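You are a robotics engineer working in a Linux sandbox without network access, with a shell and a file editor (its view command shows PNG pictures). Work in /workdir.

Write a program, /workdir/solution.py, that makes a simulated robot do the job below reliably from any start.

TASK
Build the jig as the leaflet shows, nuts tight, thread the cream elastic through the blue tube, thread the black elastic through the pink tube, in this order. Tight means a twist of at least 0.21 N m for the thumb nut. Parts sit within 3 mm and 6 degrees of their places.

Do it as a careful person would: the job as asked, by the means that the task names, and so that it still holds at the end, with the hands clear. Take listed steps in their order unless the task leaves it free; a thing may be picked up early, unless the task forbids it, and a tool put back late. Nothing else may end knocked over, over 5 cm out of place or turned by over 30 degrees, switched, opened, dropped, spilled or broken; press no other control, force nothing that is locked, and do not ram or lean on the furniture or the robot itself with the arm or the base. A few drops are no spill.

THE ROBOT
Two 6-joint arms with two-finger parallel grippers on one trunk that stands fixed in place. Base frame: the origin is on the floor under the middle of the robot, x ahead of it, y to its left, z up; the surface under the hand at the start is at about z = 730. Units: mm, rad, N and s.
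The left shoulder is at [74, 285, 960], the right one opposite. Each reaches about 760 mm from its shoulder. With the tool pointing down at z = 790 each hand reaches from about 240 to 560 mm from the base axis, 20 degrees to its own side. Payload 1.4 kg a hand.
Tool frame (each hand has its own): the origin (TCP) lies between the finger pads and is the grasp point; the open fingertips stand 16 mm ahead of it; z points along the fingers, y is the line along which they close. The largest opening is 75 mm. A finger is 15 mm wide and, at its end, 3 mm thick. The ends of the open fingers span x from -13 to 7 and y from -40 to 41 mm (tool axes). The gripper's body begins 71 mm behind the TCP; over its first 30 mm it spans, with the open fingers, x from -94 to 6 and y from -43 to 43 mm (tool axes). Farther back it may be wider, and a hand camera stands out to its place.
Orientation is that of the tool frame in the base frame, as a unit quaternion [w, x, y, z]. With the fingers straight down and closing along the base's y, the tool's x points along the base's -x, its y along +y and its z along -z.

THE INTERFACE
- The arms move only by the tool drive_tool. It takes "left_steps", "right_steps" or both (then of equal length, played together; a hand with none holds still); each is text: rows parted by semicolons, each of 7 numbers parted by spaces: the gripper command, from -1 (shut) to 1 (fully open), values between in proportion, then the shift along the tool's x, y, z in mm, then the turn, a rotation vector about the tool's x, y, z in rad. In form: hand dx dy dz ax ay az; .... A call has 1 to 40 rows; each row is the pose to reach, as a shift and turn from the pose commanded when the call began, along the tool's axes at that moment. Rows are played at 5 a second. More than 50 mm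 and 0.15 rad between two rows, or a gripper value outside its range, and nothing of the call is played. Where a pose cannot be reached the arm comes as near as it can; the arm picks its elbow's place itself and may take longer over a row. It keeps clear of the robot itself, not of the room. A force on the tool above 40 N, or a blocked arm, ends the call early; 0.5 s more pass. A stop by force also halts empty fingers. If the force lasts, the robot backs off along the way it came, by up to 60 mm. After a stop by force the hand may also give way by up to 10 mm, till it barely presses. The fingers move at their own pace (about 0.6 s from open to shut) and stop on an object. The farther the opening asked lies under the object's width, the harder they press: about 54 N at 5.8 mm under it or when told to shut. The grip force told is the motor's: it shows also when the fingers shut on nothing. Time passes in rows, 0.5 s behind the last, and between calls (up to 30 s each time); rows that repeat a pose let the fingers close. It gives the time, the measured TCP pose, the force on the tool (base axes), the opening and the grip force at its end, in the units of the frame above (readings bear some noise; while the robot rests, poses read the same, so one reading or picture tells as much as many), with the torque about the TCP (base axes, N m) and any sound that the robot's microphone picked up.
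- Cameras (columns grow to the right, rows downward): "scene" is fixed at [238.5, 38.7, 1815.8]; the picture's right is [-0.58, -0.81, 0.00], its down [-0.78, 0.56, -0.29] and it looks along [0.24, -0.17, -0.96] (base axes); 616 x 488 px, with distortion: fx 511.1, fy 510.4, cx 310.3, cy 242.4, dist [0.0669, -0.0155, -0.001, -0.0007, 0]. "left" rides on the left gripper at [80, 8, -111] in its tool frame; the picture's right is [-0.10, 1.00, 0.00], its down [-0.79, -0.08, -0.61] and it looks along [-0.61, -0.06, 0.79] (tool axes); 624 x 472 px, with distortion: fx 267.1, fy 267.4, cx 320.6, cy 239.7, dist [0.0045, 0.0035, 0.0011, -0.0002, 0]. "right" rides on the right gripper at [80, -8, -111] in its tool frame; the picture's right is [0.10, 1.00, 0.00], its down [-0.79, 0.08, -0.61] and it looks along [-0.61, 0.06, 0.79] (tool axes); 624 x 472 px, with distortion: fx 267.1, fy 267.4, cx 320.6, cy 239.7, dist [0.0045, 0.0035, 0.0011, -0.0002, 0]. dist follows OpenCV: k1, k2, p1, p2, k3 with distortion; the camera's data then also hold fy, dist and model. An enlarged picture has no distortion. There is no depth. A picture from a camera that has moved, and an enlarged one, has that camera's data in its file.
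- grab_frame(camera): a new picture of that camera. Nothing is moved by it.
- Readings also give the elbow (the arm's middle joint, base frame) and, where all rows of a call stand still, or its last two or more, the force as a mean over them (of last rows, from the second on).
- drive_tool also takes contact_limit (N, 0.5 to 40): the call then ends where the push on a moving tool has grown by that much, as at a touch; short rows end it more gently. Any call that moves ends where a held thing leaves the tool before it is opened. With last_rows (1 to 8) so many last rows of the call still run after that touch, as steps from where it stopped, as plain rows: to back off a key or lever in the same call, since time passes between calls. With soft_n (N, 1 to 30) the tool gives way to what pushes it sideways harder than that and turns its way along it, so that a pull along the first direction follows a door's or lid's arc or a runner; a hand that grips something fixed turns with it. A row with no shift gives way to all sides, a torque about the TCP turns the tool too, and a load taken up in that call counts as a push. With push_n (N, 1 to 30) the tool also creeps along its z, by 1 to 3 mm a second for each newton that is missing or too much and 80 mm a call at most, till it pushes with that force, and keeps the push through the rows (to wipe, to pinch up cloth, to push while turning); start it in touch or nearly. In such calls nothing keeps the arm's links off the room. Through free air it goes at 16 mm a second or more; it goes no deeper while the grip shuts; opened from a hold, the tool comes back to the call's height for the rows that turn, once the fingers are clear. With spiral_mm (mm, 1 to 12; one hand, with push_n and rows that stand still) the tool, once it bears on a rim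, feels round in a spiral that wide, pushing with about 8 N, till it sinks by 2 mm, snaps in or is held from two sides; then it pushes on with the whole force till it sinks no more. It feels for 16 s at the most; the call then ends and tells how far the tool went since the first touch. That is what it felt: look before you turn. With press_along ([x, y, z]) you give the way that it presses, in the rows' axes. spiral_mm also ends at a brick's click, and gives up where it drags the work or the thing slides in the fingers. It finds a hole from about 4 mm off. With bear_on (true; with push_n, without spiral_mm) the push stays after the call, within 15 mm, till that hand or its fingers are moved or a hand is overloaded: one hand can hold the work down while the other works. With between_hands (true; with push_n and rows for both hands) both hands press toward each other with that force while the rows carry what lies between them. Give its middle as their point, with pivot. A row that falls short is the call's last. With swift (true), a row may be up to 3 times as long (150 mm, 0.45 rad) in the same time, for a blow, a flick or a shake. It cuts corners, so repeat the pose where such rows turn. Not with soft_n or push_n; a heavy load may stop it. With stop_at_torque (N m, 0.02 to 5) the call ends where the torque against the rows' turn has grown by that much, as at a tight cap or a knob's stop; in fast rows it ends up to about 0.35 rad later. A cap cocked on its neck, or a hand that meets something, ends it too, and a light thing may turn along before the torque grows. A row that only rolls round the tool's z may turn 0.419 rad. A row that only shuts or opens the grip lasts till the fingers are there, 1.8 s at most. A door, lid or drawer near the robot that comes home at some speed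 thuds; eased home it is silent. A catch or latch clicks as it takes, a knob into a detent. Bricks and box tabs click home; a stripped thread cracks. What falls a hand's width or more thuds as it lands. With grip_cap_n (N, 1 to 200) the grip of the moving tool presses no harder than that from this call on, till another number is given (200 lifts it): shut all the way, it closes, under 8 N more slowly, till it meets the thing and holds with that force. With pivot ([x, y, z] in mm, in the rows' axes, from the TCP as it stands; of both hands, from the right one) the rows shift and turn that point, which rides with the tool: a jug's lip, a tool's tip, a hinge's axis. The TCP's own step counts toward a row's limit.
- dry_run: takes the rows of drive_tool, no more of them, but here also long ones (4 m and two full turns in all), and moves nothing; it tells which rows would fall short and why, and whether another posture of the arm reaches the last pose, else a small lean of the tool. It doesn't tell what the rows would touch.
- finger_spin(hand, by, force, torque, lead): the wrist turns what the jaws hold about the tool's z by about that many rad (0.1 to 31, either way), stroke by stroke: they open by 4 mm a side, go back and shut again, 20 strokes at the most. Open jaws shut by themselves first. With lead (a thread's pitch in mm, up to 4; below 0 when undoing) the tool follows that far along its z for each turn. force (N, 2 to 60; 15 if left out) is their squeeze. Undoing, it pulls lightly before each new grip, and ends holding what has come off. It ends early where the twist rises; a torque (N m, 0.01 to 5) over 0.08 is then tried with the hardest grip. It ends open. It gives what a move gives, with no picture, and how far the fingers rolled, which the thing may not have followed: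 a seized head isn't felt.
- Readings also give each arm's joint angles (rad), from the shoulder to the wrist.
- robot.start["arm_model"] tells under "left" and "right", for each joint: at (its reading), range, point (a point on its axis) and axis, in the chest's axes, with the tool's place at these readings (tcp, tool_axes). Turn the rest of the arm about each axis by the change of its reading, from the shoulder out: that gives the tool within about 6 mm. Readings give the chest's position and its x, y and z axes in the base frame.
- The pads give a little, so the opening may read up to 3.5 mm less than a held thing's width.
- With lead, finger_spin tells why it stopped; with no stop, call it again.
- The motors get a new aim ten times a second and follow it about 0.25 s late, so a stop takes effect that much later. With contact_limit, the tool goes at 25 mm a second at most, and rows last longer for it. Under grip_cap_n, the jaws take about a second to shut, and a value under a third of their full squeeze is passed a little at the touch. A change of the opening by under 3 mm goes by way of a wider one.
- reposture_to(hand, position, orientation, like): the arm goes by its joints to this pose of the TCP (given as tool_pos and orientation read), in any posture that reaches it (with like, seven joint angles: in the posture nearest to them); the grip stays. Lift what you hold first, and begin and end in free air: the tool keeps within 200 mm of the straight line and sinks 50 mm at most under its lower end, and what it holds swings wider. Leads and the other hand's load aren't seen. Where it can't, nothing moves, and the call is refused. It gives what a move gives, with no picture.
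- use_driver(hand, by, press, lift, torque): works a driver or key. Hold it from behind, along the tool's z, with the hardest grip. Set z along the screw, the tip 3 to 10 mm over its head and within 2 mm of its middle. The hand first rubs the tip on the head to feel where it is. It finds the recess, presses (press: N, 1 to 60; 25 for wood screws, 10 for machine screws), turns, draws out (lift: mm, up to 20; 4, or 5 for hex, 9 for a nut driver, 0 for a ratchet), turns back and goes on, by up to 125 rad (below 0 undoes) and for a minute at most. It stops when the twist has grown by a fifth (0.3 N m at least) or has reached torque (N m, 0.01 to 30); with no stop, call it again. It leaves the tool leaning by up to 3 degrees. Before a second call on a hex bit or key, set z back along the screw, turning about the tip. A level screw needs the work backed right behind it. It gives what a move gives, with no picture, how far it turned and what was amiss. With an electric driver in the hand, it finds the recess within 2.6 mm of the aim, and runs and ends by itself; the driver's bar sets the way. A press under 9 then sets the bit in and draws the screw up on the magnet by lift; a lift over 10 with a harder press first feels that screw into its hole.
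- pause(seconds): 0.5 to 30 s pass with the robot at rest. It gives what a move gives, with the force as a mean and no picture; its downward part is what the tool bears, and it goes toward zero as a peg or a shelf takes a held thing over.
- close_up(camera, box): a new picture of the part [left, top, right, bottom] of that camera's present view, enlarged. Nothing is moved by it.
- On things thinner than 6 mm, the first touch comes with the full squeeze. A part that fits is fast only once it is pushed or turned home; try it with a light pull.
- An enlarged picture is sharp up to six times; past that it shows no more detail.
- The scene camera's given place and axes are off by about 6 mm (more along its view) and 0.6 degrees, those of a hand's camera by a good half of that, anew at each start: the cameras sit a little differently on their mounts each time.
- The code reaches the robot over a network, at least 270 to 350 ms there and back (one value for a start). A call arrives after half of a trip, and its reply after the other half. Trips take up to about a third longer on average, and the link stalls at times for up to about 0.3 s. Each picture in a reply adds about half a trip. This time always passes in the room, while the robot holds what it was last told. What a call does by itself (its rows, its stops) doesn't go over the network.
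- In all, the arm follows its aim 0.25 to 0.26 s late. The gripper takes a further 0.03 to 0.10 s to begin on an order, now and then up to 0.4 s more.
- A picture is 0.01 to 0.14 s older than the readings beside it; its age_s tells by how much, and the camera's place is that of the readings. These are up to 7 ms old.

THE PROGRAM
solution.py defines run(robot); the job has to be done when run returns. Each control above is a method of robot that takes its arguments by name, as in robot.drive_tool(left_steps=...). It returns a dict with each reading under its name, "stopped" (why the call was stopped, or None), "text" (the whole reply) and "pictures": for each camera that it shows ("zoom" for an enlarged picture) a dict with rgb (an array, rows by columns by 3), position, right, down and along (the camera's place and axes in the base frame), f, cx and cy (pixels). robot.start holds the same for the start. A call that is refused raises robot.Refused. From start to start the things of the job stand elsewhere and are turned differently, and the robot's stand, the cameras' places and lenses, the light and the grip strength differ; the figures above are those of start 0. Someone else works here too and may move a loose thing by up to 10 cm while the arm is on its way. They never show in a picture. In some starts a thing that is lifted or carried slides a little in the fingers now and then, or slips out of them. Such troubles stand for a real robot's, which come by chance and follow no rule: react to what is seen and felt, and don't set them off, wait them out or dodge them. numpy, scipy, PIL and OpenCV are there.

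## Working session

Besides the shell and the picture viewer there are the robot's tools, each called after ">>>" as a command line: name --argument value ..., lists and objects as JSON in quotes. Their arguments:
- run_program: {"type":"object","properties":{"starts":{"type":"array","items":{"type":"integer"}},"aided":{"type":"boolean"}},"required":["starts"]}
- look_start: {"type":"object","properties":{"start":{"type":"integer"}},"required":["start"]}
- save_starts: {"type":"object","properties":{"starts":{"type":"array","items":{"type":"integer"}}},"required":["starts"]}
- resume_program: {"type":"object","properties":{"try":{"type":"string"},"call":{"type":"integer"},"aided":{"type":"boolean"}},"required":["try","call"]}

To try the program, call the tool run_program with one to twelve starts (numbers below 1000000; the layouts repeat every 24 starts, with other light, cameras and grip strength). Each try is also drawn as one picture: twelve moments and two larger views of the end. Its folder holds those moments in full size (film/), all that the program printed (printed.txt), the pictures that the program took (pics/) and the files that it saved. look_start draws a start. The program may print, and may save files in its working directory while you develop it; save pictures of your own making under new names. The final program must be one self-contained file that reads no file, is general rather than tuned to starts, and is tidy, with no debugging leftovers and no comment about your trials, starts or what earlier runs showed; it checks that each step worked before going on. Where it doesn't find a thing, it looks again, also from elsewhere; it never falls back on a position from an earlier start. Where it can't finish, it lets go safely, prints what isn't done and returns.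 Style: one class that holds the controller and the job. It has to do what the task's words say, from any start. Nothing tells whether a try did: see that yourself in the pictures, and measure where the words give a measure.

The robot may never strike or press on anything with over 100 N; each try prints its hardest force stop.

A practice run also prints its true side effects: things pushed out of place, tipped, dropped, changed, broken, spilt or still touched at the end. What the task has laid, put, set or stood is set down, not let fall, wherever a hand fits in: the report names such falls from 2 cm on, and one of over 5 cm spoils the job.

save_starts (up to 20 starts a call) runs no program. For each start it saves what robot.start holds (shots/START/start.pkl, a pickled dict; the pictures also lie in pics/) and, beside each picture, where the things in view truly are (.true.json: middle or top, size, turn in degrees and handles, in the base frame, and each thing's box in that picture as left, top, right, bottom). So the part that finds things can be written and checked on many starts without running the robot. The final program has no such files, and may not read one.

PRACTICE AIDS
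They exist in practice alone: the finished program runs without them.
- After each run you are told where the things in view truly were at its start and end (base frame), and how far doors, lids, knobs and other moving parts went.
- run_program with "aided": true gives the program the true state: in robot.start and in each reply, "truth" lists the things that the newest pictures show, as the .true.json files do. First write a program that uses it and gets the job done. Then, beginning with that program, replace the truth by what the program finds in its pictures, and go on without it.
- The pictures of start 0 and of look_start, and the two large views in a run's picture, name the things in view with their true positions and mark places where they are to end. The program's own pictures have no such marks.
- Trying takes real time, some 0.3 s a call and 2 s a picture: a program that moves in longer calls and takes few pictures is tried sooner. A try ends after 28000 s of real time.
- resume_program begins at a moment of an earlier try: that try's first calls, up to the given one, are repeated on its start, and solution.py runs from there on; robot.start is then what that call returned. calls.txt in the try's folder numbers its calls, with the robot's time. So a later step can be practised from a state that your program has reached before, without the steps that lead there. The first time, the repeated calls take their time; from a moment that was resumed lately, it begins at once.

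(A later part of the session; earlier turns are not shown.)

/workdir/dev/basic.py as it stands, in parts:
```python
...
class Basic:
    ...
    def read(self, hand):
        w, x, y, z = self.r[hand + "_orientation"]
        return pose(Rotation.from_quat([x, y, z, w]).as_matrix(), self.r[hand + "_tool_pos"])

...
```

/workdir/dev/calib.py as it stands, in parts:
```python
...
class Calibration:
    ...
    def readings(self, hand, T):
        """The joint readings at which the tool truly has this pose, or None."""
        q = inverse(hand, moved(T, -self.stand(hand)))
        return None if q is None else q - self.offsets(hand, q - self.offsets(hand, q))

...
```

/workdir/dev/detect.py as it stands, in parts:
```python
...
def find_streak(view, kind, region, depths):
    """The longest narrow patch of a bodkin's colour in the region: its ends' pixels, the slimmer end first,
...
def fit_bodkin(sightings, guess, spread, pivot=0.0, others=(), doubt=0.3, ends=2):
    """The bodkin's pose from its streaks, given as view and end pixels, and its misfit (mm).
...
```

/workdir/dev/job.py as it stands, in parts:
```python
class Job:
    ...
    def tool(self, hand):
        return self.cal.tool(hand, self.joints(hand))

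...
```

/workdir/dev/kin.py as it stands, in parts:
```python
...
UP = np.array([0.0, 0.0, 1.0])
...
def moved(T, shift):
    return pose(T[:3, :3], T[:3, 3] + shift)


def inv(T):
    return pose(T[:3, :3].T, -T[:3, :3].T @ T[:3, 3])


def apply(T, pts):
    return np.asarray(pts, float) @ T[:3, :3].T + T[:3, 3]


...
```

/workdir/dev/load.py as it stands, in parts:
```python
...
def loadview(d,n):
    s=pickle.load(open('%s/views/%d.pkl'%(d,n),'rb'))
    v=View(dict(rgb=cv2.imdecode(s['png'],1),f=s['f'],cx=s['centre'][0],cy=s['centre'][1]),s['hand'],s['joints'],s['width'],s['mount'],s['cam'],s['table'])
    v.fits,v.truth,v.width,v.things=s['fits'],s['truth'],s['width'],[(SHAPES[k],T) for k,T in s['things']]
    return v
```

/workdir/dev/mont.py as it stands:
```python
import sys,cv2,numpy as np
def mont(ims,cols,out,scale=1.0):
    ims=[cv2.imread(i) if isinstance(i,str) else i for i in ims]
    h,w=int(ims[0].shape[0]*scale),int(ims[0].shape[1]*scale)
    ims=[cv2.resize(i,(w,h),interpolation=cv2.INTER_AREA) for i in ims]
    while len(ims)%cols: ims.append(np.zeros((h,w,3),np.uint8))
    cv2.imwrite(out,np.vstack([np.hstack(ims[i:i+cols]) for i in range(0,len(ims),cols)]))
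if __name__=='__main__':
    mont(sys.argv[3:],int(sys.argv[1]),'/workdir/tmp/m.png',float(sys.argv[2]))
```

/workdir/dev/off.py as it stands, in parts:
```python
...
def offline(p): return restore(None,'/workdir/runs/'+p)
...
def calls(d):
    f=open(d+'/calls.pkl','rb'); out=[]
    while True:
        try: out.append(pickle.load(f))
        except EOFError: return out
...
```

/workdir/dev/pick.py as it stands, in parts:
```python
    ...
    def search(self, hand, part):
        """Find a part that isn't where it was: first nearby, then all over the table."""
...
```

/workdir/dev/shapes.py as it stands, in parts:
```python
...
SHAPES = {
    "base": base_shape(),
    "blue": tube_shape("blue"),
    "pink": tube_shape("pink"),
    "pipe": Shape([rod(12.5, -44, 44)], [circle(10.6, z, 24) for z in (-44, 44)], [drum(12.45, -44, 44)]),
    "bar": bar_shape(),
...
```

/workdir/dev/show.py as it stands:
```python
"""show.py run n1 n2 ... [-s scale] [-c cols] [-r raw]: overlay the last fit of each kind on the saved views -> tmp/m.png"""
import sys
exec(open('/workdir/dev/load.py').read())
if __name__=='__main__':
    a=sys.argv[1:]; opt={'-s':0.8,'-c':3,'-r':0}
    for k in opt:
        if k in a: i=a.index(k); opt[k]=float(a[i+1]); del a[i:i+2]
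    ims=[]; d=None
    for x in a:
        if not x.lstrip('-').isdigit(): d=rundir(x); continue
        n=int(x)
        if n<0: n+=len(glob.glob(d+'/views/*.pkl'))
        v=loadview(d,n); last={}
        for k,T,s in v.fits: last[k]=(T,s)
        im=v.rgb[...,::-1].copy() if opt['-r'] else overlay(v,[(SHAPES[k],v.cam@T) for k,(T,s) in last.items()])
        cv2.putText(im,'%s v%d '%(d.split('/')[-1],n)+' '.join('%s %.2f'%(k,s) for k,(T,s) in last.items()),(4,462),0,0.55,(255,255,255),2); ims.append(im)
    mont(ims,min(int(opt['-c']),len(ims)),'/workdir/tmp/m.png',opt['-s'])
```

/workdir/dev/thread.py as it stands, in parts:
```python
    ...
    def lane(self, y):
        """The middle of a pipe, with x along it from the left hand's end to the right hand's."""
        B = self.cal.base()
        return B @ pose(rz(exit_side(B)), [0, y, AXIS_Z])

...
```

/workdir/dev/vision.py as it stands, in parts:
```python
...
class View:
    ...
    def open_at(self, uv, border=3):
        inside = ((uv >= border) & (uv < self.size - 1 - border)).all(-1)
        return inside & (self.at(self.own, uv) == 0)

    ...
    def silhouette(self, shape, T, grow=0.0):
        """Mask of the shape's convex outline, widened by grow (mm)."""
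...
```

```bash
cd /workdir; awk '/thread yellow/{f=1} f' runs/031_start5/log.txt | grep -v "look left\|viewpoint\|travel\|map_table\|base_in\|lane_view\|look right\|measure_bodkin\|list9\|(-63,0)" | cut -c1-150 | sed -n 92,150p; python3 dev/show.py r031_start5 149 152 153 156 159 162 -r 1 -s 0.8; python3 - <<'E'
exec(open('/workdir/dev/off.py').read())
C=calls('/workdir/runs/031_start5')
job=offline('031_start5/state_491.pkl')
for i,(n,kw,r,st) in enumerate(C):
    if 1279<r.get('clock',0)<1291:
        print(n,st,r['clock'],list(kw)[0],np.array(r['left_tool_pos']),np.delete(r['left_joint angles'],2)*1000,np.array(r['left_contact_force']))
        if 'left_steps' in kw: print('   ',kw['left_steps'].split(';')[0],'|',kw['left_steps'].split(';')[-1],len(kw['left_steps'].split(';')))
E
```

```text
1386.8 #560        fingers left 26.00 -> 26.00
1388.7 #561        line left [512.4 17.2 800.9|z 0.05 -0.29 -0.96] off [ 1.3  1.  -0.2] 0.2deg F [0.6 0.1 0.2] w 26.00 -> True
1388.7 #561       close_on -> False
1388.7 #561      pinch -> False
1393.1 #563       bodkin [515.1 -1.8 732.6|z -0.00 0.00 1.00] [-80.4   0.1] misfit 0.00 slimmer 2.27
1397.7 #565       bodkin [516.0 -1.1 732.7|z 0.00 -0.00 1.00] [-80.   -0.2] misfit 0.21 slimmer 4.24
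1397.7 #565      bodkin_grasp -> ([513.0 16.8 745.9|z 0.05 -0.29 -0.96],26.00)
1397.7 #565      pinch left yellow@516,-1 ([513.0 16.8 745.9|z 0.05 -0.29 -0.96],26.00)
1405.9 #567       pinch [-0.3 -0.5 -0.   0.   0.  -0.4] misfit 0.11
1405.9 #567       close_on left yellow@516,-1 [512.6 17.0 745.9|z 0.05 -0.29 -0.96] [ 0.  0. 30.]
1412.0 #570        fingers left 0 -> 6.90
1413.6 #571        line left [512.6 17.0 775.9|z 0.05 -0.29 -0.96] off [-1.2  3.3 -4.8] 0.7deg F [ 1.2 -0.6 -1.3] w 6.90 -> True
1413.6 #571       close_on -> True
1413.6 #571      pinch -> True
1413.6 #571      lay_handy left
1417.5 #573       let_go left 24 [ 0.  0. 50.]
1419.0 #574        fingers left 24 -> 23.80
1420.4 #575        line left [517.0 17.0 796.8|z 0.05 -0.29 -0.96] off [ 1.8 -3.6 -4.8] 0.7deg F [ 0.9  0.2 -0.5] w 23.80 -> True
1424.7 #577       bodkin [518.1 -3.2 732.6|z 0.00 -0.00 1.00] [-80.   -0.2] misfit 0.00 slimmer 2.36
1429.2 #579       bodkin [519.6 -2.5 731.9|z -0.00 -0.00 1.00] [-80.1  -0. ] misfit 0.26 slimmer 4.35
1429.2 #579      bodkin_grasp -> ([507.7 64.1 745.3|z 0.11 -0.62 -0.78],17.00)
1429.2 #579      pinch left yellow@519,-3 ([507.7 64.1 745.3|z 0.11 -0.62 -0.78],17.00)
1436.1 #581       pinch [-5.4  2.2 -0.1  0.  -0.   0.1] misfit 0.57
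1436.1 #581       close_on left yellow@521,3 [508.8 69.8 745.3|z 0.11 -0.62 -0.78] [ 0.  0. 30.]
1442.4 #584        fingers left 0 -> 0.00
1443.9 #585        fingers left 17.00 -> 16.80
1445.7 #586        line left [508.8 69.8 800.3|z 0.11 -0.62 -0.78] off [ 3.4 -2.1  5. ] 0.8deg F [-0.3  0.  -1.1] w 16.80 -> True
1445.7 #586       close_on -> False
1445.7 #586      pinch -> False
1450.1 #588       bodkin [517.8 -3.1 732.2|z -0.00 0.00 1.00] [-79.5   0.2] misfit 0.00 slimmer 2.39
1454.7 #590       bodkin [519.0 -2.5 731.9|z 0.00 -0.00 1.00] [-79.1  -0.1] misfit 0.27 slimmer 4.31
1454.7 #590      bodkin_grasp -> ([506.0 64.0 745.3|z 0.12 -0.62 -0.78],17.00)
1454.7 #590      pinch left yellow@519,-2 ([506.0 64.0 745.3|z 0.12 -0.62 -0.78],17.00)
1461.8 #592       pinch [-5.1  2.3 -0.1  0.  -0.   0.2] misfit 0.59
1461.8 #592       close_on left yellow@520,3 [507.1 69.4 745.3|z 0.12 -0.62 -0.78] [ 0.  0. 30.]
1468.1 #595        fingers left 0 -> 0.00
1469.5 #596        fingers left 17.00 -> 17.00
1471.3 #597        line left [507.1 69.4 800.3|z 0.12 -0.62 -0.78] off [ 4.9 -1.3  3.9] 1.1deg F [ 0.9  0.2 -0.7] w 17.00 -> True
1471.3 #597       close_on -> False
1471.3 #597      pinch -> False
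1475.4 #599       bodkin [520.0 -2.9 732.2|z -0.00 0.00 1.00] [-77.3   0.2] misfit 0.00 slimmer 2.52
1479.9 #601       bodkin [521.0 -2.3 732.3|z 0.00 -0.00 1.00] [-77.   -0.1] misfit 0.20 slimmer 4.74
1479.9 #601      bodkin_grasp -> ([505.8 63.6 745.3|z 0.14 -0.61 -0.78],17.00)
1479.9 #601      pinch left yellow@521,-2 ([505.8 63.6 745.3|z 0.14 -0.61 -0.78],17.00)
1487.0 #603       pinch [-4.5  2.5 -0.1  0.  -0.   0.2] misfit 0.57
1487.0 #603       close_on left yellow@522,3 [507.0 68.6 745.3|z 0.14 -0.61 -0.78] [ 0.  0. 30.]
1493.2 #606        fingers left 0 -> 6.60
1494.9 #607        line left [507.0 68.6 775.3|z 0.14 -0.61 -0.78] off [ 1.1 -0.  -0.5] 0.2deg F [-0.1 -0.3 -0.8] w 6.60 -> True
1494.9 #607       close_on -> True
1494.9 #607      pinch -> True
1494.9 #607     take_bodkin -> yellow@522,3
1494.9 #607     aim_bodkin yellow@522,3 45.00
1497.1 #608      watch_bodkin yellow@522,3 45.00 [-150.2 -3.6 7.3|z 0.00 0.01 1.00] list5 (1.30,0.55) 1
 [-165.2   -3.6    7.4]] 1.30
 [-165.2   -3.6    7.4]] 0.55
1504.0 #612       watch [-71.1  -0.5   3.3] [ 0.7 -0. ] was [-75.2  -4.    7.2] misfit 0.13
1504.0 #612      watch_bodkin -> [-146.1 -1.4 3.4|z 0.00 0.01 1.00]
1507.1 #613      line left [414.8 -20.1 803.4|z 0.14 -0.61 -0.78] off [1.3 0.3 2.5] 0.4deg F [-1.8  1.9  0.5] w 6.60 -> True
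1508.6 #614      settle left [414.8 -20.1 803.4|z 0.14 -0.61 -0.78] off [0.1 2.1 1.6] 0.3deg F [-1.7  2.3  0.3] w 6.60 -> 1.26
drive_tool ['line'] 1280.0 left_steps [419.8 -13.7 810.5] [ 613.  609. 1845.   87. 1122. -585.] [0.3 1.  2. ]
    -1.0000 7.7143 -6.8085 16.2827 0.0346 -0.0083 -0.0075 | -1.0000 2.1883 -6.9603 22.4249 0.0320 -0.0359 0.0025 5
drive_tool ['settle'] 1281.4 left_steps [417.8 -13.4 809.2] [ 613.  609. 1850.   87. 1117. -595.] [-0.2  1.1  0.9]
    -1.0000 4.7854 -3.0445 -0.8902 0.0158 0.0187 0.0148 | -1.0000 4.7854 -3.0445 -0.8902 0.0158 0.0187 0.0148 3
drive_tool ['travel'] 1285.4 right_steps [417.3 -13.5 808.8] [ 613.  611. 1852.   87. 1117. -595.] [-0.1  0.7  0.5]
drive_tool ['feed'] 1289.1 left_steps [420.  -29.5 797.3] [ 642.  681. 1772.  108. 1140. -552.] [-2.4  2.7  0.7]
    -1.0000 -2.8175 2.2952 6.2744 -0.0123 -0.0286 -0.0115 | -1.0000 -25.9849 8.9370 19.5244 -0.0281 -0.0227 -0.0096 7
drive_tool ['line'] 1290.8 left_steps [415.3  -2.1 804.6] [ 586.  588. 1929.   10. 1089. -609.] [ 2.  -1.7 -0.2]
    -1.0000 9.4046 2.9807 -23.6979 -0.0093 -0.0327 0.0254 | -1.0000 19.3633 3.7960 -36.3052 -0.0127 -0.0496 0.0387 4
```

View /workdir/tmp/m.png

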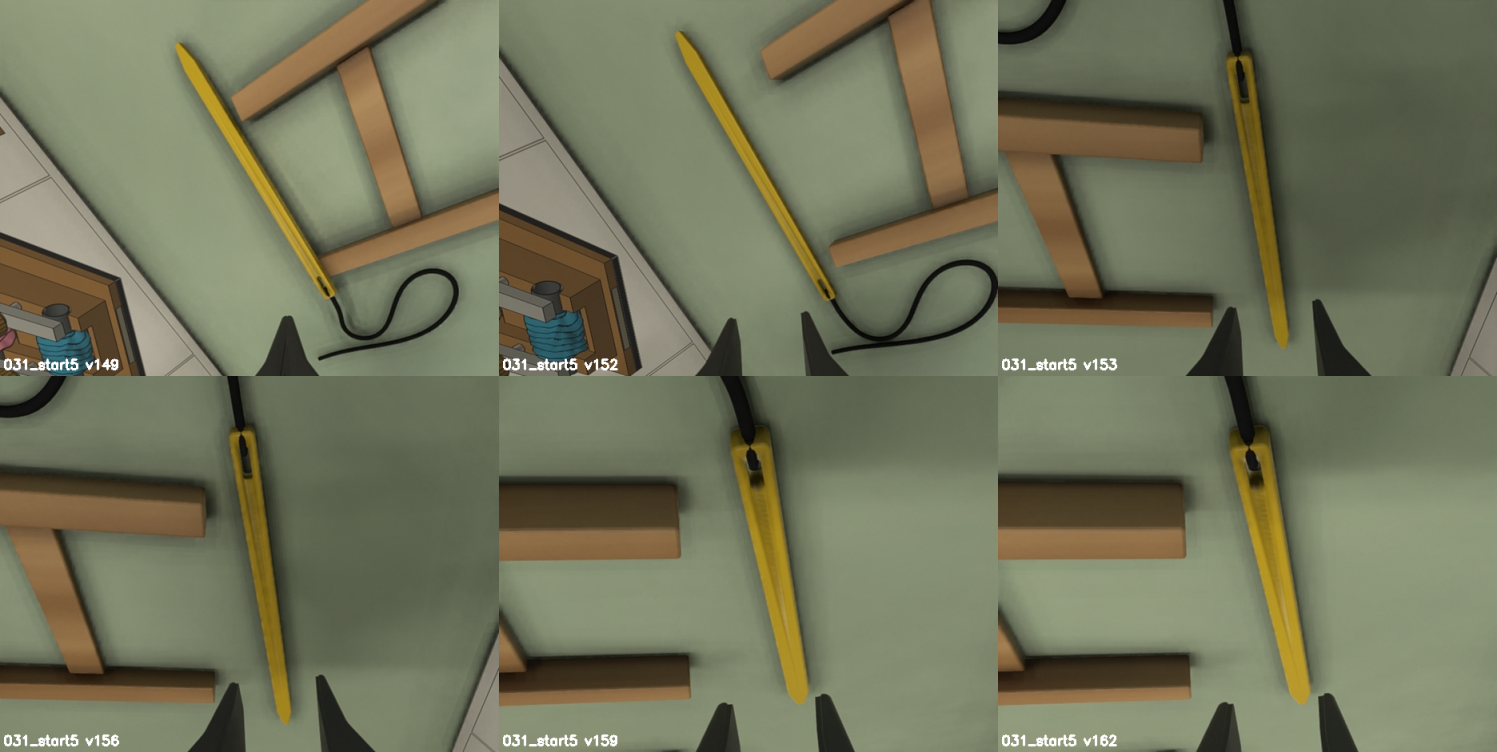

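```bash
cd /workdir; cat > tmp/pinchz.py <<'E'
exec(open('/workdir/dev/off.py').read())
import re
for d in sorted(glob.glob('/workdir/runs/03[01]_*')):
    if not os.path.exists(d+'/log.txt'): continue
    L=open(d+'/log.txt').read().split('\n')
    for i,l in enumerate(L):
        m=re.search(r' pinch \[(.*?)\] misfit',l)
        if m:
            n=int(re.search(r'look left v(\d+)',L[i-1])[1])
            if not os.path.exists('%s/views/%d.pkl'%(d,n)): continue
            k=[re.search(r'pinch left (\w+)',x) for x in L[i-8:i]]; k=[x for x in k if x][-1][1]
            b=[re.search(r' bodkin \[(\S+) (\S+) (\S+)\|.*?\] \[ *(\S+) +(\S+) *\] misfit (\S+) slimmer (\S+)',x) for x in L[i-40:i]]; b=[x for x in b if x]
            w=[re.search(r'fingers left 0 -> (\S+)',x) for x in L[i:i+8]]; w=[x for x in w if x]
            v=loadview(d,n); T=[T for s,T in v.things if s is SHAPES[k]][0]
            depths=apply(inv(v.cam)@T,[[75,0,0],[-75,0,0]])[:,2]
            st=find_streak(v,k,v.silhouette(SHAPES[k],T,14),np.maximum(depths,80))
            if st is None: continue
            T2,mis=fit_bodkin([(v,st[0])],T,[3,6,4,0.002,0.05],-75,[],0.3)
            print(d[-11:],n,k[0],'z0 %.1f'%(T[2,3]-730),m[1].split()[:2],'new',(inv(T)@T2)[:3,3].round(1),'%.2f'%mis,'w',w[0][1] if w else None, 'ends',v.open_at(st[0],8).astype(int))
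job=offline('031_start5/state_491.pkl')
q0=np.array([613,611,1852,87,1117,-595])/1e3; q1=np.array([642,681,1772,108,1140,-552])/1e3
T0=job.cal.tool('left',q0); Ln=job.lane(45)
g=job.cal.readings('left',moved(T0,27.3*Ln[:3,0]-4.4*UP)); print((g-q0)*1e3,(q1-q0)*1e3)
E
python3 tmp/pinchz.py
```

```text
030_start11 112 r z0 15.0 ['-3.2', '0.8'] new [-6.1  1.   3. ] 1.55 w 7.30 ends [1 1]
030_start11 139 y z0 2.5 ['-0.7', '1.'] new [-2.3  1.1  2.2] 0.56 w 6.80 ends [1 1]
/030_start2 110 r z0 2.5 ['-3.4', '-0.8'] new [-4.5 -0.7  1.4] 0.98 w 6.70 ends [1 1]
/030_start2 125 y z0 12.5 ['-4.2', '3.6'] new [-4.6  3.6  1.2] 1.04 w 6.90 ends [1 1]
/030_start3 122 r z0 2.5 ['-3.1', '0.3'] new [-3.3  0.2  0.1] 0.65 w 6.40 ends [1 1]
/030_start4 120 r z0 9.5 ['0.3', '-0.2'] new [-4.7  0.2  2.8] 1.09 w 6.70 ends [1 1]
/030_start4 135 y z0 2.5 ['-3.8', '1.9'] new [-3.8  1.9  0.6] 0.84 w 0.00 ends [1 1]
/030_start4 138 y z0 2.5 ['-4.8', '2.3'] new [-4.4  2.2  0.4] 0.96 w 6.60 ends [1 1]
/031_start0 122 r z0 2.5 ['0.8', '1.8'] new [0.6 1.9 2.4] 0.13 w 7.10 ends [1 1]
/031_start0 125 r z0 2.5 ['-3.5', '1.6'] new [-4.8  1.7  1.2] 0.91 w 6.80 ends [1 1]
/031_start0 140 y z0 2.5 ['-3.2', '2.5'] new [-4.1  2.7  0.7] 0.78 w 6.60 ends [1 1]
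/031_start1 125 r z0 2.5 ['-2.3', '3.4'] new [-3.8  3.6  2.2] 0.89 w 6.80 ends [1 1]
/031_start1 140 y z0 2.5 ['-1.1', '-3.6'] new [-0.3 -3.9  1.5] 0.06 w 6.50 ends [1 0]
031_start10 111 r z0 2.5 ['-3.4', '2.1'] new [-4.3  2.2  0.8] 0.90 w 6.70 ends [1 1]
031_start10 126 y z0 10.2 ['-3.2', '2.8'] new [-3.2  2.9 -0.7] 0.59 w 6.50 ends [1 1]
031_start11 111 r z0 15.3 ['-2.1', '2.'] new [-3.2  2.1  1.3] 0.73 w 6.90 ends [1 1]
031_start11 126 y z0 2.5 ['-1.2', '0.2'] new [-2.5  0.3  2.1] 0.61 w 6.50 ends [1 1]
/031_start3 130 r z0 2.5 ['-3.1', '1.9'] new [-3.7  2.   0.4] 0.74 w 6.70 ends [1 1]
/031_start3 145 y z0 2.5 ['-3.7', '3.2'] new [-2.6  3.3 -2.9] 0.35 w 6.70 ends [1 1]
/031_start5 126 r z0 2.5 ['-3.5', '1.8'] new [-4.   1.8  0. ] 0.78 w 6.50 ends [1 1]
/031_start5 141 y z0 2.5 ['-5.3', '1.6'] new [-4.7  1.6 -1.9] 0.73 w 6.40 ends [1 1]
/031_start5 147 y z0 2.5 ['-5.5', '1.8'] new [-4.7  1.8 -2.1] 0.74 w 6.70 ends [1 1]
/031_start5 150 y z0 10.1 ['-2.3', '-0.2'] new [-2.8 -0.1  0.4] 0.36 w 6.70 ends [1 1]
/031_start5 153 y z0 2.5 ['-0.5', '-0.9'] new [-0.5 -1.  -0.6] 0.02 w 0.00 ends [1 1]
/031_start5 156 y z0 2.5 ['-0.3', '-0.5'] new [-0.2 -0.5 -0.6] 0.03 w 6.90 ends [1 1]
/031_start5 159 y z0 2.5 ['-5.4', '2.2'] new [-4.7  2.2 -2.1] 0.71 w 0.00 ends [1 1]
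/031_start5 162 y z0 2.5 ['-5.1', '2.3'] new [-4.6  2.3 -1.8] 0.72 w 0.00 ends [1 1]
/031_start5 165 y z0 2.5 ['-4.5', '2.5'] new [-4.2  2.6 -1.5] 0.67 w 6.60 ends [1 1]
/031_start6 122 r z0 2.5 ['-0.4', '0.1'] new [ 0.7 -0.1 -2.2] 0.27 w None ends [1 1]
/031_start6 125 r z0 2.5 ['-3.2', '1.1'] new [-1.7  0.9 -3.8] 0.17 w 6.60 ends [1 1]
/031_start6 140 y z0 13.4 ['-0.3', '-2.'] new [-0.1 -2.1  0.4] 0.02 w 6.80 ends [1 0]
/031_start6 143 y z0 2.5 ['-2.9', '-1.3'] new [-2.1 -1.4  2.7] 0.16 w 6.90 ends [1 0]
/031_start6 146 y z0 2.5 ['-2.4', '-0.3'] new [-3.1 -0.3  0.7] 0.61 w 6.60 ends [1 1]
/031_start7 113 r z0 2.5 ['-2.4', '1.6'] new [-4.   1.8  2.1] 0.93 w 7.00 ends [1 1]
/031_start7 128 y z0 2.5 ['-1.3', '1.9'] new [-2.5  2.   1.7] 0.57 w 6.70 ends [1 1]
/031_start8 146 r z0 2.5 ['-3.2', '-1.'] new [-4.  -1.   0.7] 0.87 w 6.80 ends [1 1]
/031_start8 161 y z0 2.5 ['-1.7', '0.9'] new [-2.2  0.9  0.5] 0.29 w 7.10 ends [1 1]
/031_start8 164 y z0 13.1 ['-3.7', '-1.'] new [-3.6 -1.2 -1. ] 0.64 w 6.70 ends [1 1]
[  40.18   72.8  -106.67   18.14   22.74   36.46] [ 29.  70. -80.  21.  23.  43.]
```

```bash
cd /workdir; grep -h "pushed" runs/031_start*/log.txt | awk '{print $4,$5,$6}' | sed 's/|z//' | tr -d '[' | awk '{printf "%s %s %s; ", $1,$2,$3; if ($1>-5) print ""}'; grep -h "watch \[" runs/031_start*/log.txt | awk '$4 ~ /-5[0-9]/ {print $4,$5,$6}' | tr '\n' ' '
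```

```text
-101.5 -1.2 -0.2; -75.5 0.3 -1.7; -46.6 -0.0 -1.1; -20.0 -1.4 -1.1; 8.9 1.1 0.1; 
-113.3 0.6 3.1; -80.4 -0.5 -0.2; -52.3 -0.8 0.9; -21.9 0.5 -0.5; 10.5 -0.0 -1.4; 
-106.5 -1.0 -1.1; -79.1 -0.8 -1.3; -50.9 -0.0 -2.0; -22.1 0.3 0.7; 4.2 0.4 0.2; 
-104.5 -1.0 -1.3; -77.3 -0.8 -0.9; -48.2 2.4 -0.5; -20.1 -0.1 -1.5; 5.2 -0.8 -0.9; 
-104.7 1.1 -0.8; -76.9 1.7 -1.5; -49.7 -0.9 -2.1; -18.3 0.8 0.4; 7.4 0.9 -0.1; 
-107.7 -2.5 -0.4; -77.3 0.4 -1.6; -47.9 1.0 -0.4; -22.2 2.5 -1.3; 4.3 1.3 -0.6; 
-101.9 0.3 -4.1; -74.0 -0.6 -1.2; -46.3 1.2 -1.2; -17.9 0.2 -0.7; 11.0 0.5 -2.3; 
-102.8 1.9 -0.1; -73.2 1.0 -1.0; -45.6 -0.4 -0.3; -17.8 0.2 -0.2; 9.7 0.3 -1.0; 
-107.8 -0.1 1.2; -75.5 0.9 2.3; -47.6 1.6 -0.2; -16.8 -0.0 -0.8; 11.1 0.9 -1.1; 
-103.8 2.1 0.9; -73.6 1.2 -1.0; -45.3 0.4 1.3; -17.8 -0.0 -0.1; 11.6 -0.9 -0.3; 
-116.8 -1.8 -10.9; -103.4 1.6 0.8; -73.7 0.4 0.2; -45.3 -0.3 -1.0; -18.9 -0.0 -1.0; 10.2 0.6 -1.1; 
-108.3 -1.2 -0.2; -71.2 2.5 3.2; -45.9 2.0 1.1; -20.7 1.6 -0.7; 8.9 0.5 1.3; 
-102.4 -0.0 1.9; -72.6 0.8 1.4; -44.7 2.2 -1.2; -16.6 -0.4 -0.8; 10.7 -0.9 0.1; 
-105.0 -0.1 -2.3; -75.3 1.6 -0.3; -48.4 1.0 -0.3; -19.1 1.2 -0.6; 8.0 -0.6 -0.5; 
-105.0 -2.6 -0.7; -73.3 1.0 0.3; -46.4 1.3 0.6; -17.6 0.2 -1.4; 9.7 0.2 -0.2; 
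-100.7 0.5 -1.2; -73.4 0.6 -1.4; -45.1 -0.6 -0.2; -16.1 0.8 0.3; 10.1 0.3 -0.7; 
-104.3 1.8 0.5; -75.2 0.7 0.5; -44.8 0.7 -1.2; -16.7 0.2 -0.2; 9.8 -0.7 0.0; 
[-54.3 1.2 0.6] [-57.3 -0.2 -0.6] [-55.6 0.5 -0.9] [-58. 0.6 0.9] [-56.3 0.3 0.9] [-54.9 0.3 0.3] [-57.2 1.9 1.7] [-56.8 0.3 1.2] [-57.4 -0.6 2.1] [-57.1 0.5 2.3] [-59.1 0.6 1.5] [-56.7 0.8 1. [-55.7 -0.7 -1. [-56.4 1.2 0.3] [-54.4 0.4 1.2] [-58.5 0.2 0.7] 
```

```bash
cd /workdir; grep -n "isn't seen in the fingers" runs/031_start8/log.txt | head -2; n=$(grep -n "isn't seen in the fingers" runs/031_start8/log.txt | head -1 | cut -d: -f1); sed -n "$((n-22)),$((n+1))p" runs/031_start8/log.txt | cut -c1-190; echo; grep -h " settle " runs/031_start*/log.txt | awk '{e=$NF; if (e>3) print}' | cut -c1-170; cat dev/build.py
```

```text
368: 427.2 #172       !! see_held the guide pipe isn't seen in the fingers
369: 427.2 #172      !! gauge the guide pipe isn't seen in the fingers
 393.6 #159      viewpoint right [ 613.1 -409.3  773.9] 210 2.09 0.85
 400.3 #160       travel right [580.9 -401.7 870.2|z 0.34 -0.43 -0.83] off [-2.2 -2.7  2.2] 0.3deg F [-1.8  0.1  0. ] w 54.70 -> None cpu 0.3
 400.3 #160      sight right pipe@613,-409
 400.3 #161       look right v43 zoom 2.3 cpu 0.1
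 400.3 #161      sight -> True
 404.0 #162      travel right [604.8 -405.1 854.8|z 0.23 -0.88 -0.42] off [3.6 3.5 2.6] 1.1deg F [-3.9 -1.1  1.4] w 54.70 -> None cpu 0.1
 404.0 #162      sight right pipe@607,-412 True
 404.0 #163       look right v44 zoom 2.2 cpu 0.1
 404.0 #163      sight -> True
 404.0 #163      close_on right pipe@608,-410 [606.1 -403.0 813.8|z 0.23 -0.88 -0.42]
 412.7 #168       settle right [606.1 -403.0 813.8|z 0.23 -0.88 -0.42] off [7.6 1.3 7.1] 2.0deg F [-4.  -1.4  0.5] w 54.70 -> 10.70
 414.1 #169       fingers right 0 -> 23.70
 415.5 #170       line right [606.1 -403.0 843.8|z 0.23 -0.88 -0.42] off [-2.2 -2.3 -8.9] 1.1deg F [ 3.5 -0.5 -0.9] w 23.70 -> True
 415.5 #170      close_on -> True
 415.5 #170     pick -> True
 415.5 #170    take -> pipe@608,-410
 415.5 #170    enter_tube right 45.00
 415.5 #170     hover right [-78.0 45.0 73.0|z 1.00 0.00 -0.00]
 427.2 #171      travel right [382.4 -48.5 815.9|z 0.11 -0.40 -0.91] off [-0.8  0.6  1. ] 0.5deg F [-0.1  1.   0.1] w 23.70 -> None cpu 3.5
 427.2 #171      gauge right [-78.0 45.0 73.0|z 1.00 0.00 -0.00]
 427.2 #172       look right v45 zoom 1.5 cpu 0.1
 427.2 #172       see_held v45
 427.2 #172       !! see_held the guide pipe isn't seen in the fingers
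 427.2 #172      !! gauge the guide pipe isn't seen in the fingers

 138.5 #45       settle right [579.2 -439.7 752.3|z 0.00 -0.82 -0.57] off [ 4.4 -0.3  3.2] 0.7deg F [ 1.5  0.4 -0.1] w 71.80 -> 5.41
 422.1 #179      settle right [460.1 -83.6 868.7|z 0.02 0.01 -1.00] off [-2.7 -4.1 -8.2] 1.3deg F [ 2.1  1.  -0.1] w 15.00 -> 5.73
 469.9 #204      settle right [466.2 -152.1 863.0|z 0.02 -0.01 -1.00] off [-3.2 -2.7 -8.8] 1.5deg F [3.7 1.  0. ] w 15.20 -> 5.13
 561.8 #257      settle right [459.8 -81.2 867.6|z 0.00 -0.01 -1.00] off [ 3.9  0.6 -5.7] 0.6deg F [3.3 1.4 0.3] w 28.50 -> 4.21
 360.2 #168      settle right [428.8 -85.4 867.4|z -0.01 0.01 -1.00] off [ 1.  -3.8 -3.7] 0.4deg F [ 2.8  1.9 -0.4] w 15.10 -> 4.09
 565.1 #283      settle right [430.1 -84.0 842.5|z 0.00 0.00 -1.00] off [-1.3 -0.6 -2.9] 0.9deg F [-0.9  0.1  0.4] w 54.20 -> 3.23
 345.2 #156      settle right [430.8 -100.0 866.0|z 0.01 0.00 -1.00] off [ 2.3 -3.1 -1. ] 0.3deg F [0.3 0.8 0.7] w 15.00 -> 3.88
 419.9 #195      settle right [434.6 -167.7 863.4|z 0.00 0.01 -1.00] off [-1.7 -5.  -2.7] 0.6deg F [-0.1  0.5 -0.4] w 15.00 -> 5.35
 468.8 #220      settle right [430.3 -99.3 867.6|z 0.02 0.00 -1.00] off [ 1.4 -2.2 -6.2] 0.8deg F [ 4.4  2.2 -0.8] w 29.00 -> 3.23
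 324.8 #145      settle right [419.2 -96.0 867.9|z -0.01 -0.02 -1.00] off [ 2.  -2.4  2.1] 0.5deg F [-0.1  0.4  0.6] w 15.10 -> 3.17
 409.6 #192      settle right [429.4 -163.1 865.7|z -0.01 0.01 -1.00] off [ 1.1 -3.  -1.1] 0.3deg F [ 0.2  0.3 -0.3] w 14.90 -> 3.21
 469.1 #226      settle right [421.6 -95.3 868.3|z 0.00 0.00 -1.00] off [-2.  -2.5 -3.9] 0.4deg F [-1.9  0.  -1.4] w 28.40 -> 3.48
 531.3 #250      settle right [419.9 -93.9 840.7|z 0.00 0.00 -1.00] off [1.5 1.1 3.4] 0.6deg F [-2.2 -1.  -0.7] w 54.00 -> 3.89
 380.0 #161       settle right [508.6 -583.4 748.3|z -0.00 -0.00 -1.00] off [ 5.  -3.1  3.5] 1.9deg F [-3.8  2.5  0.6] w 42.30 -> 7.05
 488.2 #215      settle right [389.1 -183.6 869.4|z -0.02 0.01 -1.00] off [-0.  -3.8 -0.1] 0.6deg F [0.6 0.6 0.3] w 15.10 -> 3.80
 566.2 #258      settle right [397.7 -251.9 866.9|z -0.00 0.00 -1.00] off [ 2.5 -2.   0.7] 0.5deg F [-1.5 -0.6 -0.4] w 28.80 -> 3.25
 385.0 #157      settle right [399.4 -139.1 866.4|z -0.00 0.00 -1.00] off [ 1.5 -2.8 -0.9] 0.5deg F [ 2.5  1.  -1.3] w 15.10 -> 3.26
 446.1 #188       settle right [338.6 -373.8 748.0|z -0.00 -0.00 -1.00] off [ 8.2 -2.6 -0.1] 2.8deg F [ 1.4 -0.3 -1.5] w 41.80 -> 9.06
 412.7 #168       settle right [606.1 -403.0 813.8|z 0.23 -0.88 -0.42] off [7.6 1.3 7.1] 2.0deg F [-4.  -1.4  0.5] w 54.70 -> 10.70
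1022.6 #441       settle right [508.7 -481.3 748.7|z 0.00 -0.00 -1.00] off [-0.9 -0.4 -3. ] 0.5deg F [0.9 0.6 0.7] w 53.70 -> 3.18

    # ------------------------------------------------------------ building the jig

    def see_held(self, view):
        """Measure where the part lies in the fingers, as it may have slid. Raises where it isn't there."""
        hand, pad = view.hand, pose(None, (0, 0, 10))
        part, grip = self.held[hand], self.in_hand[hand]
        yaw = 0.008 if part.kind in ("bar", "red", "yellow") else 1e-3
        loose = [2.0, 0.5, 2.0, 0.008, 0.05, yaw]
        firm = [2.0, 0.5, 0.05, 0.008, 1e-3, yaw] if part.kind in ("bar", "nut") else loose
        fit = refine([view], part.shape, view.tool @ grip, firm, 3)
        for turn in (0, -0.15, 0.15, -0.35, 0.35):
            if fit.score > 0.65:
                break
            T = best_shift(view, part.shape, view.tool @ pad @ pose(ry(turn)) @ inv(pad) @ grip, 14)[1]
            other = refine([view], part.shape, view.tool @ squared(inv(view.tool) @ T, part.kind), loose, 4)
            fit = other if other.score > fit.score + 0.1 + 0.3 * abs(turn) else fit
        if fit.score < 0.4:
            raise Trouble("the " + NAMES[part.kind] + " isn't seen in the fingers")
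        self.in_hand[hand] = inv(view.tool) @ fit.T

    def gauge(self, hand, seat, free=True):
        """See the held part and the base in one picture. Gives the base's pose as that picture has it, or None;
        a hand that is free to move then goes to find the base."""
        self.check_hold(hand)
        corners = self.held[hand].shape.corners
        view = self.look(hand, np.vstack([apply(T, corners) for T in
                                          (self.tool(hand) @ self.in_hand[hand], self.cal.base() @ seat)]), 45 + 15 * (seat[2, 3] > STUD_TOP))
        self.see_held(view)
        base = self.base_in(view, 0.05)
        if base is None and free:
            self.look_at_base(hand, 1.0)
        return base

    def hover(self, hand, seat, tries=3):
        """Bring the held part to this pose in the base's axes, by sight. Gives the base's pose."""
        self.travel(hand, moved(self.cal.base() @ seat @ inv(self.in_hand[hand]), 6 * UP), hold=3)
        for _ in range(4):
            base = self.gauge(hand, seat)
            G = (self.cal.base() if base is None else base) @ seat @ inv(self.in_hand[hand])
            far = gap(self.tool(hand), G)[0]
            if far > 15:
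                self.travel(hand, moved(G, 6 * UP), hold=3)
            elif base is not None:
                self.line(hand, G, hold=3)
                self.settle(hand, G, 1.0, self.in_hand[hand][:3, 3], np.diag([1, 1, 0.3]), tries)
                return base
        raise Trouble("the " + NAMES[self.held[hand].kind] + " couldn't be brought over its place")

    def held_at(self, hand, base):
        """The held part's pose in the base's axes."""
        return inv(base) @ self.tool(hand) @ self.in_hand[hand]

    def seen_at(self, view, base, part, seat):
        """The pose, in the base's axes, of a part that should be at seat, or None."""
        spread, offsets = SEAT_SEARCH[part.kind]
        others = self.things(part, "base") + [(SHAPES["base"], base)]
        fits = [(refine([view], part.shape, base @ seat @ pose(rz(turn), [0, 0, z]), spread, 2.5, others), z)
                for z, turn in [(z, 0) for z in offsets] + [(0, turn) for turn in BAR_TURNS if part.kind == "bar"]]
        fit = max(fits, key=lambda f: f[0].score - 0.012 * abs(f[1]) * (part.kind == "bar"))[0]
        say("seen_at", [round(f.score, 2) for f, _ in fits].__str__(), fit.count, untwist(inv(seat) @ inv(base) @ fit.T) * [1, 1, 1, 57, 57, 57])
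        return inv(base) @ fit.T if fit.score > 0.5 else None

    def inspect(self, part, seat):
        """Look at a part in the jig. Gives its pose in the base's axes, or None where it isn't near its seat."""
        from_aside = part.kind in ("bar", "nut")
        for turn, steep in ((1.3, 0.75), (-1.3, 0.8), (0.6, 0.8), (0, 1.0)) if from_aside else ((0, 1.2), (1.0, 1.0), (-1.0, 1.0)):
            target = apply(self.cal.base(), seat[:3, 3] * [0.6, 0.6, 1])
            self.viewpoint("right", target, 220, bearing("right", target)[0] + np.pi + turn, steep)
            view = self.look("right", apply(self.cal.base(), SHAPES["base"].corners), 5)
            base = self.base_in(view, 0.05)
            if base is None:
                view, base = self.look_at_base(doubt=1.0)
            T = self.seen_at(view, base, part, seat)
            if T is not None:
                return T
        return None

    def expect(self, part, seat):
        """Like inspect, but a part that isn't seen in the jig counts as loose again."""
        T = self.inspect(part, seat)
        if T is None:
            part.seat = None
            raise Trouble("the " + NAMES[part.kind] + " isn't seen in its place")
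        return T

    def confirm(self, part, seat):
        """Take the part as fitted where it is seen to sit right, else as loose; a bar on its stud stays there."""
        T = self.expect(part, seat)
        far, turn = gap(T, seat)
        if part.kind == "bar" and far < 5:
            self.accept(part, pose(T[:3, :3], [*T[:2, 3], seat[2, 3]]))
        elif far > 2.8 or turn > 0.08:
            part.seat, part.T = None, self.cal.base() @ T
        else:
            self.accept(part, seat)
        if far > 2.8 or turn > 0.08:
            raise Trouble("the " + NAMES[part.kind] + " doesn't sit right")

    def accept(self, part, seat):
        part.seat, part.T = seat, self.cal.base() @ seat

    def seated(self, kind, seat):
        """The part of that kind that has been put at or near this seat, or None."""
        return next((p for p in self.of_kind(kind) if p.seat is not None and gap(p.seat, seat)[0] < 30), None)

    def lower(self, hand, base, seat, heights):
        """Lower the held part through these heights over its seat. Gives the height that it is left at."""
        G = base @ seat @ inv(self.in_hand[hand])
        self.follow(hand, [moved(G, z * UP) for z in heights], touching=True, hold=3)
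        for _ in range(2):
            height = self.held_at(hand, base)[2, 3] - seat[2, 3]
            if height > 1.5 and self.reply[hand + "_contact_force"][2] < 4:
                self.nod(hand, min(height, 4) + 1)
        self.check_hold(hand)
        say("lowered", self.held_at(hand, base)[:3, 3] - seat[:3, 3], np.array(self.reply[hand + "_contact_force"]))
        return self.held_at(hand, base)[2, 3] - seat[2, 3]

    def lay_tube(self, kind, y):
        hand, base = "right", self.cal.base()
        side = max((0.0, np.pi), key=lambda a: min(self.leeway(hand, base @ T) for T in tube_poses(y, a)))
        seat = lane_seat(y, side, TUBE_LEAN)
        part = self.seated(kind, seat)
        if part is None:
            self.make_room([base @ T for T in tube_poses(y, side)], 55)
            part = self.take(kind)
            for _ in range(4):
                base = self.hover(hand, moved(seat, 28 * UP))
                if self.lower(hand, base, seat, (18, 10, 4, 0)) < 3.5:
                    break
                self.line(hand, moved(self.tool(hand), 25 * UP))
            else:
                raise Trouble("the " + NAMES[kind] + " didn't go into its trough")
            self.let_go(hand, self.width(hand) + 7, 60 * UP)
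            self.accept(part, seat)
        self.confirm(part, seat)

    def enter_tube(self, hand, y):
        """Slide the held pipe into the tube as far as the fingers allow. Gives the base's pose, or None."""

        def at(front, high, pitch=0.0):
            return pose(ry(-pitch), [front, y, AXIS_Z + high]) @ pose(lane_seat(y)[:3, :3], [-44, 0, 0])

        def go(*stops, **options):
            self.follow(hand, [base @ at(*s) @ inv(self.in_hand[hand]) for s in stops], touching=True, hold=3, **options)

        def front():
            say("front", apply(self.held_at(hand, base), [0, 0, 44]) - [0, y, AXIS_Z], self.held_at(hand, base)[:3, 2] * 57, base[:3, :3].T @ self.reply["right_contact_force"])
            return apply(self.held_at(hand, base), [0, 0, 44])[0]

        base = self.hover(hand, at(-34, 15))
        go((-34, 7), (-33, 0))
        self.settle(hand, base @ at(-32, 0) @ inv(self.in_hand[hand]), 1.0, apply(self.in_hand[hand], [0, 0, 44]), tries=2)
        for stops, least in (([], -45), ([(-24, -0.5), (-12, 0)], -18), ([(0, 3, 0.02), (14, 6, 0.04), (31, 6, 0.04)], 26)):
            for again in range(3):
                if stops:
                    go(*stops[-1 if again else 0:], contact_limit=10)
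                seen = self.gauge(hand, at(least + 10, 0), False)
                base = base if seen is None else seen
                if front() > least:
                    break
            else:
                go((min(front(), -24), 1), (-36, 2), (-38, 18))
                return None
        go((31, 0))
        return base

    def push_pipe(self, hand, y):
        """Push the pipe's end flush with the rail, with the flat of the shut fingers."""
        above, behind, home = (pose(hand_frame(0), [x, y, z]) for x, z in ((-82, 100), (-80, 54), (-48.5, 54)))
        self.opening[hand], base = 0.0, self.cal.base()
        self.travel(hand, base @ above)
        self.line(hand, base @ behind)
        base = self.base_in(self.look(hand, apply(base, SHAPES["base"].corners)), 0.05)
        if base is not None:
            self.line(hand, base @ home, step=8, touching=True, hold=3)
            self.follow(hand, [base @ moved(home, [-12, 0, 0])], hold=0)
        self.line(hand, self.cal.base() @ above, hold=0)

    def slide_pipe(self, y):
        hand, seat = "right", lane_seat(y)
        part = self.seated("pipe", seat)
        if part is None:
            self.make_room([self.cal.base() @ T for T in pipe_poses(y)], 45)
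            part = self.take("pipe")
            base = next((b for b in (self.enter_tube(hand, y) for _ in range(4)) if b is not None), None)
            if base is None:
                raise Trouble("the guide pipe didn't go into its tube")
            self.let_go(hand, self.width(hand) + 12, 45 * UP - 8 * base[:3, 0])
            self.accept(part, moved(seat, [-13, 0, 0]))
        for _ in range(4):
            self.push_pipe(hand, y)
            self.accept(part, moved(seat, [self.expect(part, seat)[0, 3], 0, 0]))
            if abs(part.seat[0, 3]) < 2.2:
                return
        raise Trouble("the guide pipe couldn't be pushed home")

    def off_line(self, hand, base, over, way):
        """Where the held part would pass over's level, moved along way: x and y of the tool; and its height."""
        off = (self.tool(hand) @ self.in_hand[hand] - base @ over)[:3, 3]
        return np.r_[(off - way * off[2] / way[2]) @ self.tool(hand)[:3, :2], off[2]]

    def aim_at_stud(self, hand, base, over, aside):
        """Land, by sight, where a nod of the arm brings the held part to over, and aside (mm) along the tool's x."""
        aim = None
        for attempt in range(10):
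            fall = self.swing(hand, SHOULDER, self.in_hand[hand][:3, 3])
            G = base @ over @ inv(self.in_hand[hand])
            goal = self.cal.readings(hand, moved(G, 5 * fall / fall[2] + aside * G[:3, 0]))
            if aim is None:
                aim = goal + np.where(BACK_OFF > 0, *BAND)
            else:
                aim = aim + (0.9 if attempt == 1 else 0.55) * (goal - self.joints(hand))
            self.land(hand, aim)
            base = self.gauge(hand, over)
            if base is None:
                base, aim = self.hover(hand, moved(over, 14 * UP), 0), None
                continue
            x, y, height = self.off_line(hand, base, over, fall)
            say("landed", x - aside, y, height)
            if abs(x - aside) < 0.6 + 0.08 * attempt and abs(y) < 2.5 and 0.5 < height < 11:
                if abs(y) > 0.3:
                    self.nudge(hand, ROLL, -y / (self.swing(hand, ROLL, self.in_hand[hand][:3, 3]) @ G[:3, 1]))
                return base
        raise Trouble("the " + NAMES[self.held[hand].kind] + " couldn't be aimed at its stud")

    def set_on_stud(self, hand, seat, half):
        """Get the stud into the held part's hole and lower it to seat; half is half the part's height."""
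        over, aside = pose(seat[:3, :3], [*seat[:2, 3], STUD_TOP + half]), 0.0

        def height():
            return self.held_at(hand, base)[2, 3] - over[2, 3]

        for dither in (0, 0, 0.7, -0.7, 0, 1.4, -1.4, 0):
            base = self.aim_at_stud(hand, self.hover(hand, moved(over, 14 * UP), 0), over, aside + dither)
            self.nod(hand, height() + 9)
            if height() > -5:
                self.nod(hand, 3)
            for sweep in (0.035, -0.07, 0.035):
                if height() > -5:
                    self.nudge(hand, ROLL, sweep, 5)
                    say("swept", height(), np.array(self.reply[hand + "_contact_force"]))
            base = self.gauge(hand, over, False)
            if base is not None:
                sight = (self.tool(hand) @ self.in_hand[hand] - self.cal.camera(hand, self.joints(hand)))[:3, 3]
                x, y, above = self.off_line(hand, base, over, UP)
                say("result", np.r_[x, y, above], self.off_line(hand, base, over, sight))
                if above < -3.5 and np.hypot(x, y) < 7:
                    if self.lower(hand, base, seat, np.linspace(height() + over[2, 3] - seat[2, 3], -2, 5)[1:]) < 6:
                        return
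                else:
                    aside = np.clip(aside + 0.7 * (dither - self.off_line(hand, base, over, sight)[0]), -2.5, 2.5)
                if abs(above) > 1.5 and np.hypot(x, y) < 7:
                    # The stud's top, which the part rests on, tells how deep the part lies in the fingers.
                    slide = self.tool(hand)[:3, :3].T @ sight * -0.8 * above / sight[2]
                    self.in_hand[hand], aside = moved(self.in_hand[hand], slide), 0.0
            self.line(hand, moved(self.tool(hand), 26 * UP), step=9)
        raise Trouble("the " + NAMES[self.held[hand].kind] + " didn't go on its stud")

    def bar_seat(self, x):
        return pose(hand_frame(robot_side(self.cal.base())), [x, 0, 76.5])

    def square_bar(self, hand, part, seat):
        """Turn a bar that sits askew on its stud back in line, by shutting the fingers on it."""
        G, self.opening[hand] = self.cal.base() @ seat @ pose(None, [-22, 0, -13]), 36.0
        self.travel(hand, moved(G, 40 * UP))
        self.follow(hand, [moved(G, z * UP) for z in (24, 10, 0)], hold=3)
        self.settle(hand, G)
        self.let_go(hand, self.fingers(hand, 0) + 8, 50 * UP)
        self.accept(part, seat)

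    def fit_bar(self, x):
        hand, seat = "right", self.bar_seat(x)
        part = self.seated("bar", seat)
        if part is None:
            part = self.take("bar")
            self.set_on_stud(hand, seat, 6)
            self.let_go(hand, self.width(hand) + 8, 50 * UP)
            self.accept(part, seat)
        elif gap(part.seat, seat)[1] > 0.08:
            self.square_bar(hand, part, seat)
        self.confirm(part, seat)

    def stroke(self, hand, start, span):
        """Roll the gripped nut on from the tool pose start. True once it is tight."""

        def turned():
            return wrap(azimuth(start[:3, 0]) - azimuth(self.tool(hand)[:3, 0]) - span / 2) + span / 2

        for _ in range(8):
            angle, felt = turned(), []
            if angle > span - 0.15:
                break
            rolls = np.linspace(angle, span, int((span - angle) / 0.13) + 2)[1:]
            if self.follow(hand, [start @ pose(rz(a)) for a in rolls], touching=True, stop_at_torque=0.25):
                break
            angle = turned()
            while angle < span and (len(felt) < 3 or max(felt[-2:]) > 0.13):
                angle += 0.06
                self.follow(hand, [start @ pose(rz(angle))], touching=True, hold=3)
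                felt.append(self.reply[hand + "_moment"][2])
                say("felt", angle, turned(), felt[-1])
                if len(felt) > 2 and min(felt[-3:]) > TIGHT:
                    return True
        return False

    def grip_nut(self, hand, part, end):
        """Shut the fingers on the nut with the wrist at one end (0 or -1) of its roll. Gives the roll's span."""
        for _ in range(4):
            grip = part.seat[:3, 3] + 14.8 * UP
            centre = apply(self.cal.base(), grip)
            G = pose(hand_frame(bearing(hand, centre)[0] + np.pi), centre)
            reach = [a for a in np.arange(-16, 17) * 0.11 if self.slack(hand, G @ pose(rz(a))) > 0.08]
            if len(reach) < 8:
                raise Trouble("the thumb nut is out of reach")
            self.opening[hand] = 54.0
            if gap(self.tool(hand), G)[0] > 15:
                self.travel(hand, moved(G, 35 * UP))
            now = wrap(azimuth(G[:3, 0]) - azimuth(self.tool(hand)[:3, 0]))
            rolls = np.linspace(now, reach[end], int(abs(now - reach[end]) / 0.13) + 2)
            rises = [12] * len(rolls) + [6, 0]
            self.follow(hand, [moved(G, z * UP) @ pose(rz(a)) for a, z in zip([*rolls, rolls[-1], rolls[-1]], rises)])
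            base = self.base_in(self.look(hand, apply(self.cal.base(), SHAPES["base"].corners), 0), 0.05)
            if base is not None:
                centre = apply(base, grip)
                centre[2] = max(centre[2], G[2, 3] - 1)
            if self.settle(hand, pose(G[:3, :3] @ rz(reach[end]), centre), 2.2, tries=2) < 6:
                if abs(self.fingers(hand, 0) - 29) < 5:
                    return reach[-1] - reach[0]
                self.fingers(hand, 54)
                break
            self.line(hand, moved(self.tool(hand), 35 * UP))
        raise Trouble("the thumb nut isn't between the fingers")

    def run_down(self, hand, part, seat):
        """Turn the nut down its stud, stroke by stroke, till it is tight."""
        for _ in range(20):
            span = self.grip_nut(hand, part, 0)
            tight = self.stroke(hand, self.tool(hand), span)
            self.fingers(hand, 54)
            self.accept(part, seat if tight else between(part.seat, seat, 0.15))
            if tight:
                return self.line(hand, moved(self.tool(hand), 45 * UP), hold=0)
        raise Trouble("the thumb nut didn't get tight")

    def slacken(self, hand, part):
        span, start = self.grip_nut(hand, part, -1), self.tool(hand)
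        self.follow(hand, [start @ pose(rz(-a)) for a in np.arange(0.1, span, 0.1)], touching=True)
        self.let_go(hand, 54, 45 * UP)

    def bar_askew(self, x):
        seat = self.bar_seat(x)
        bar = self.inspect(self.seated("bar", seat), seat)
        return bar is not None and gap(bar, seat)[1] > 0.09

    def screw_nut(self, x):
        hand = "right"
        seat = pose(hand_frame(robot_side(self.cal.base())) @ ry(np.pi), [x, 0, 89.7])
        part = self.seated("nut", seat)
        if part is None:
            self.fit_bar(x)
            part = self.take("nut")
            self.set_on_stud(hand, moved(seat, 7 * UP), 8)
            self.fingers(hand, 54)
            self.held[hand] = None
            self.accept(part, moved(seat, 7 * UP))
        else:
            self.expect(part, seat)
            if self.bar_askew(x):
                self.square_bar(hand, self.seated("bar", seat), self.bar_seat(x))
        self.run_down(hand, part, seat)
        nut = self.inspect(part, seat)
        if nut is not None and nut[2, 3] > seat[2, 3] + 2.2:
            raise Trouble("the thumb nut isn't down on its bar")
        if self.bar_askew(x):
            self.slacken(hand, part)
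            raise Trouble("the clamp bar has turned under its nut")
```

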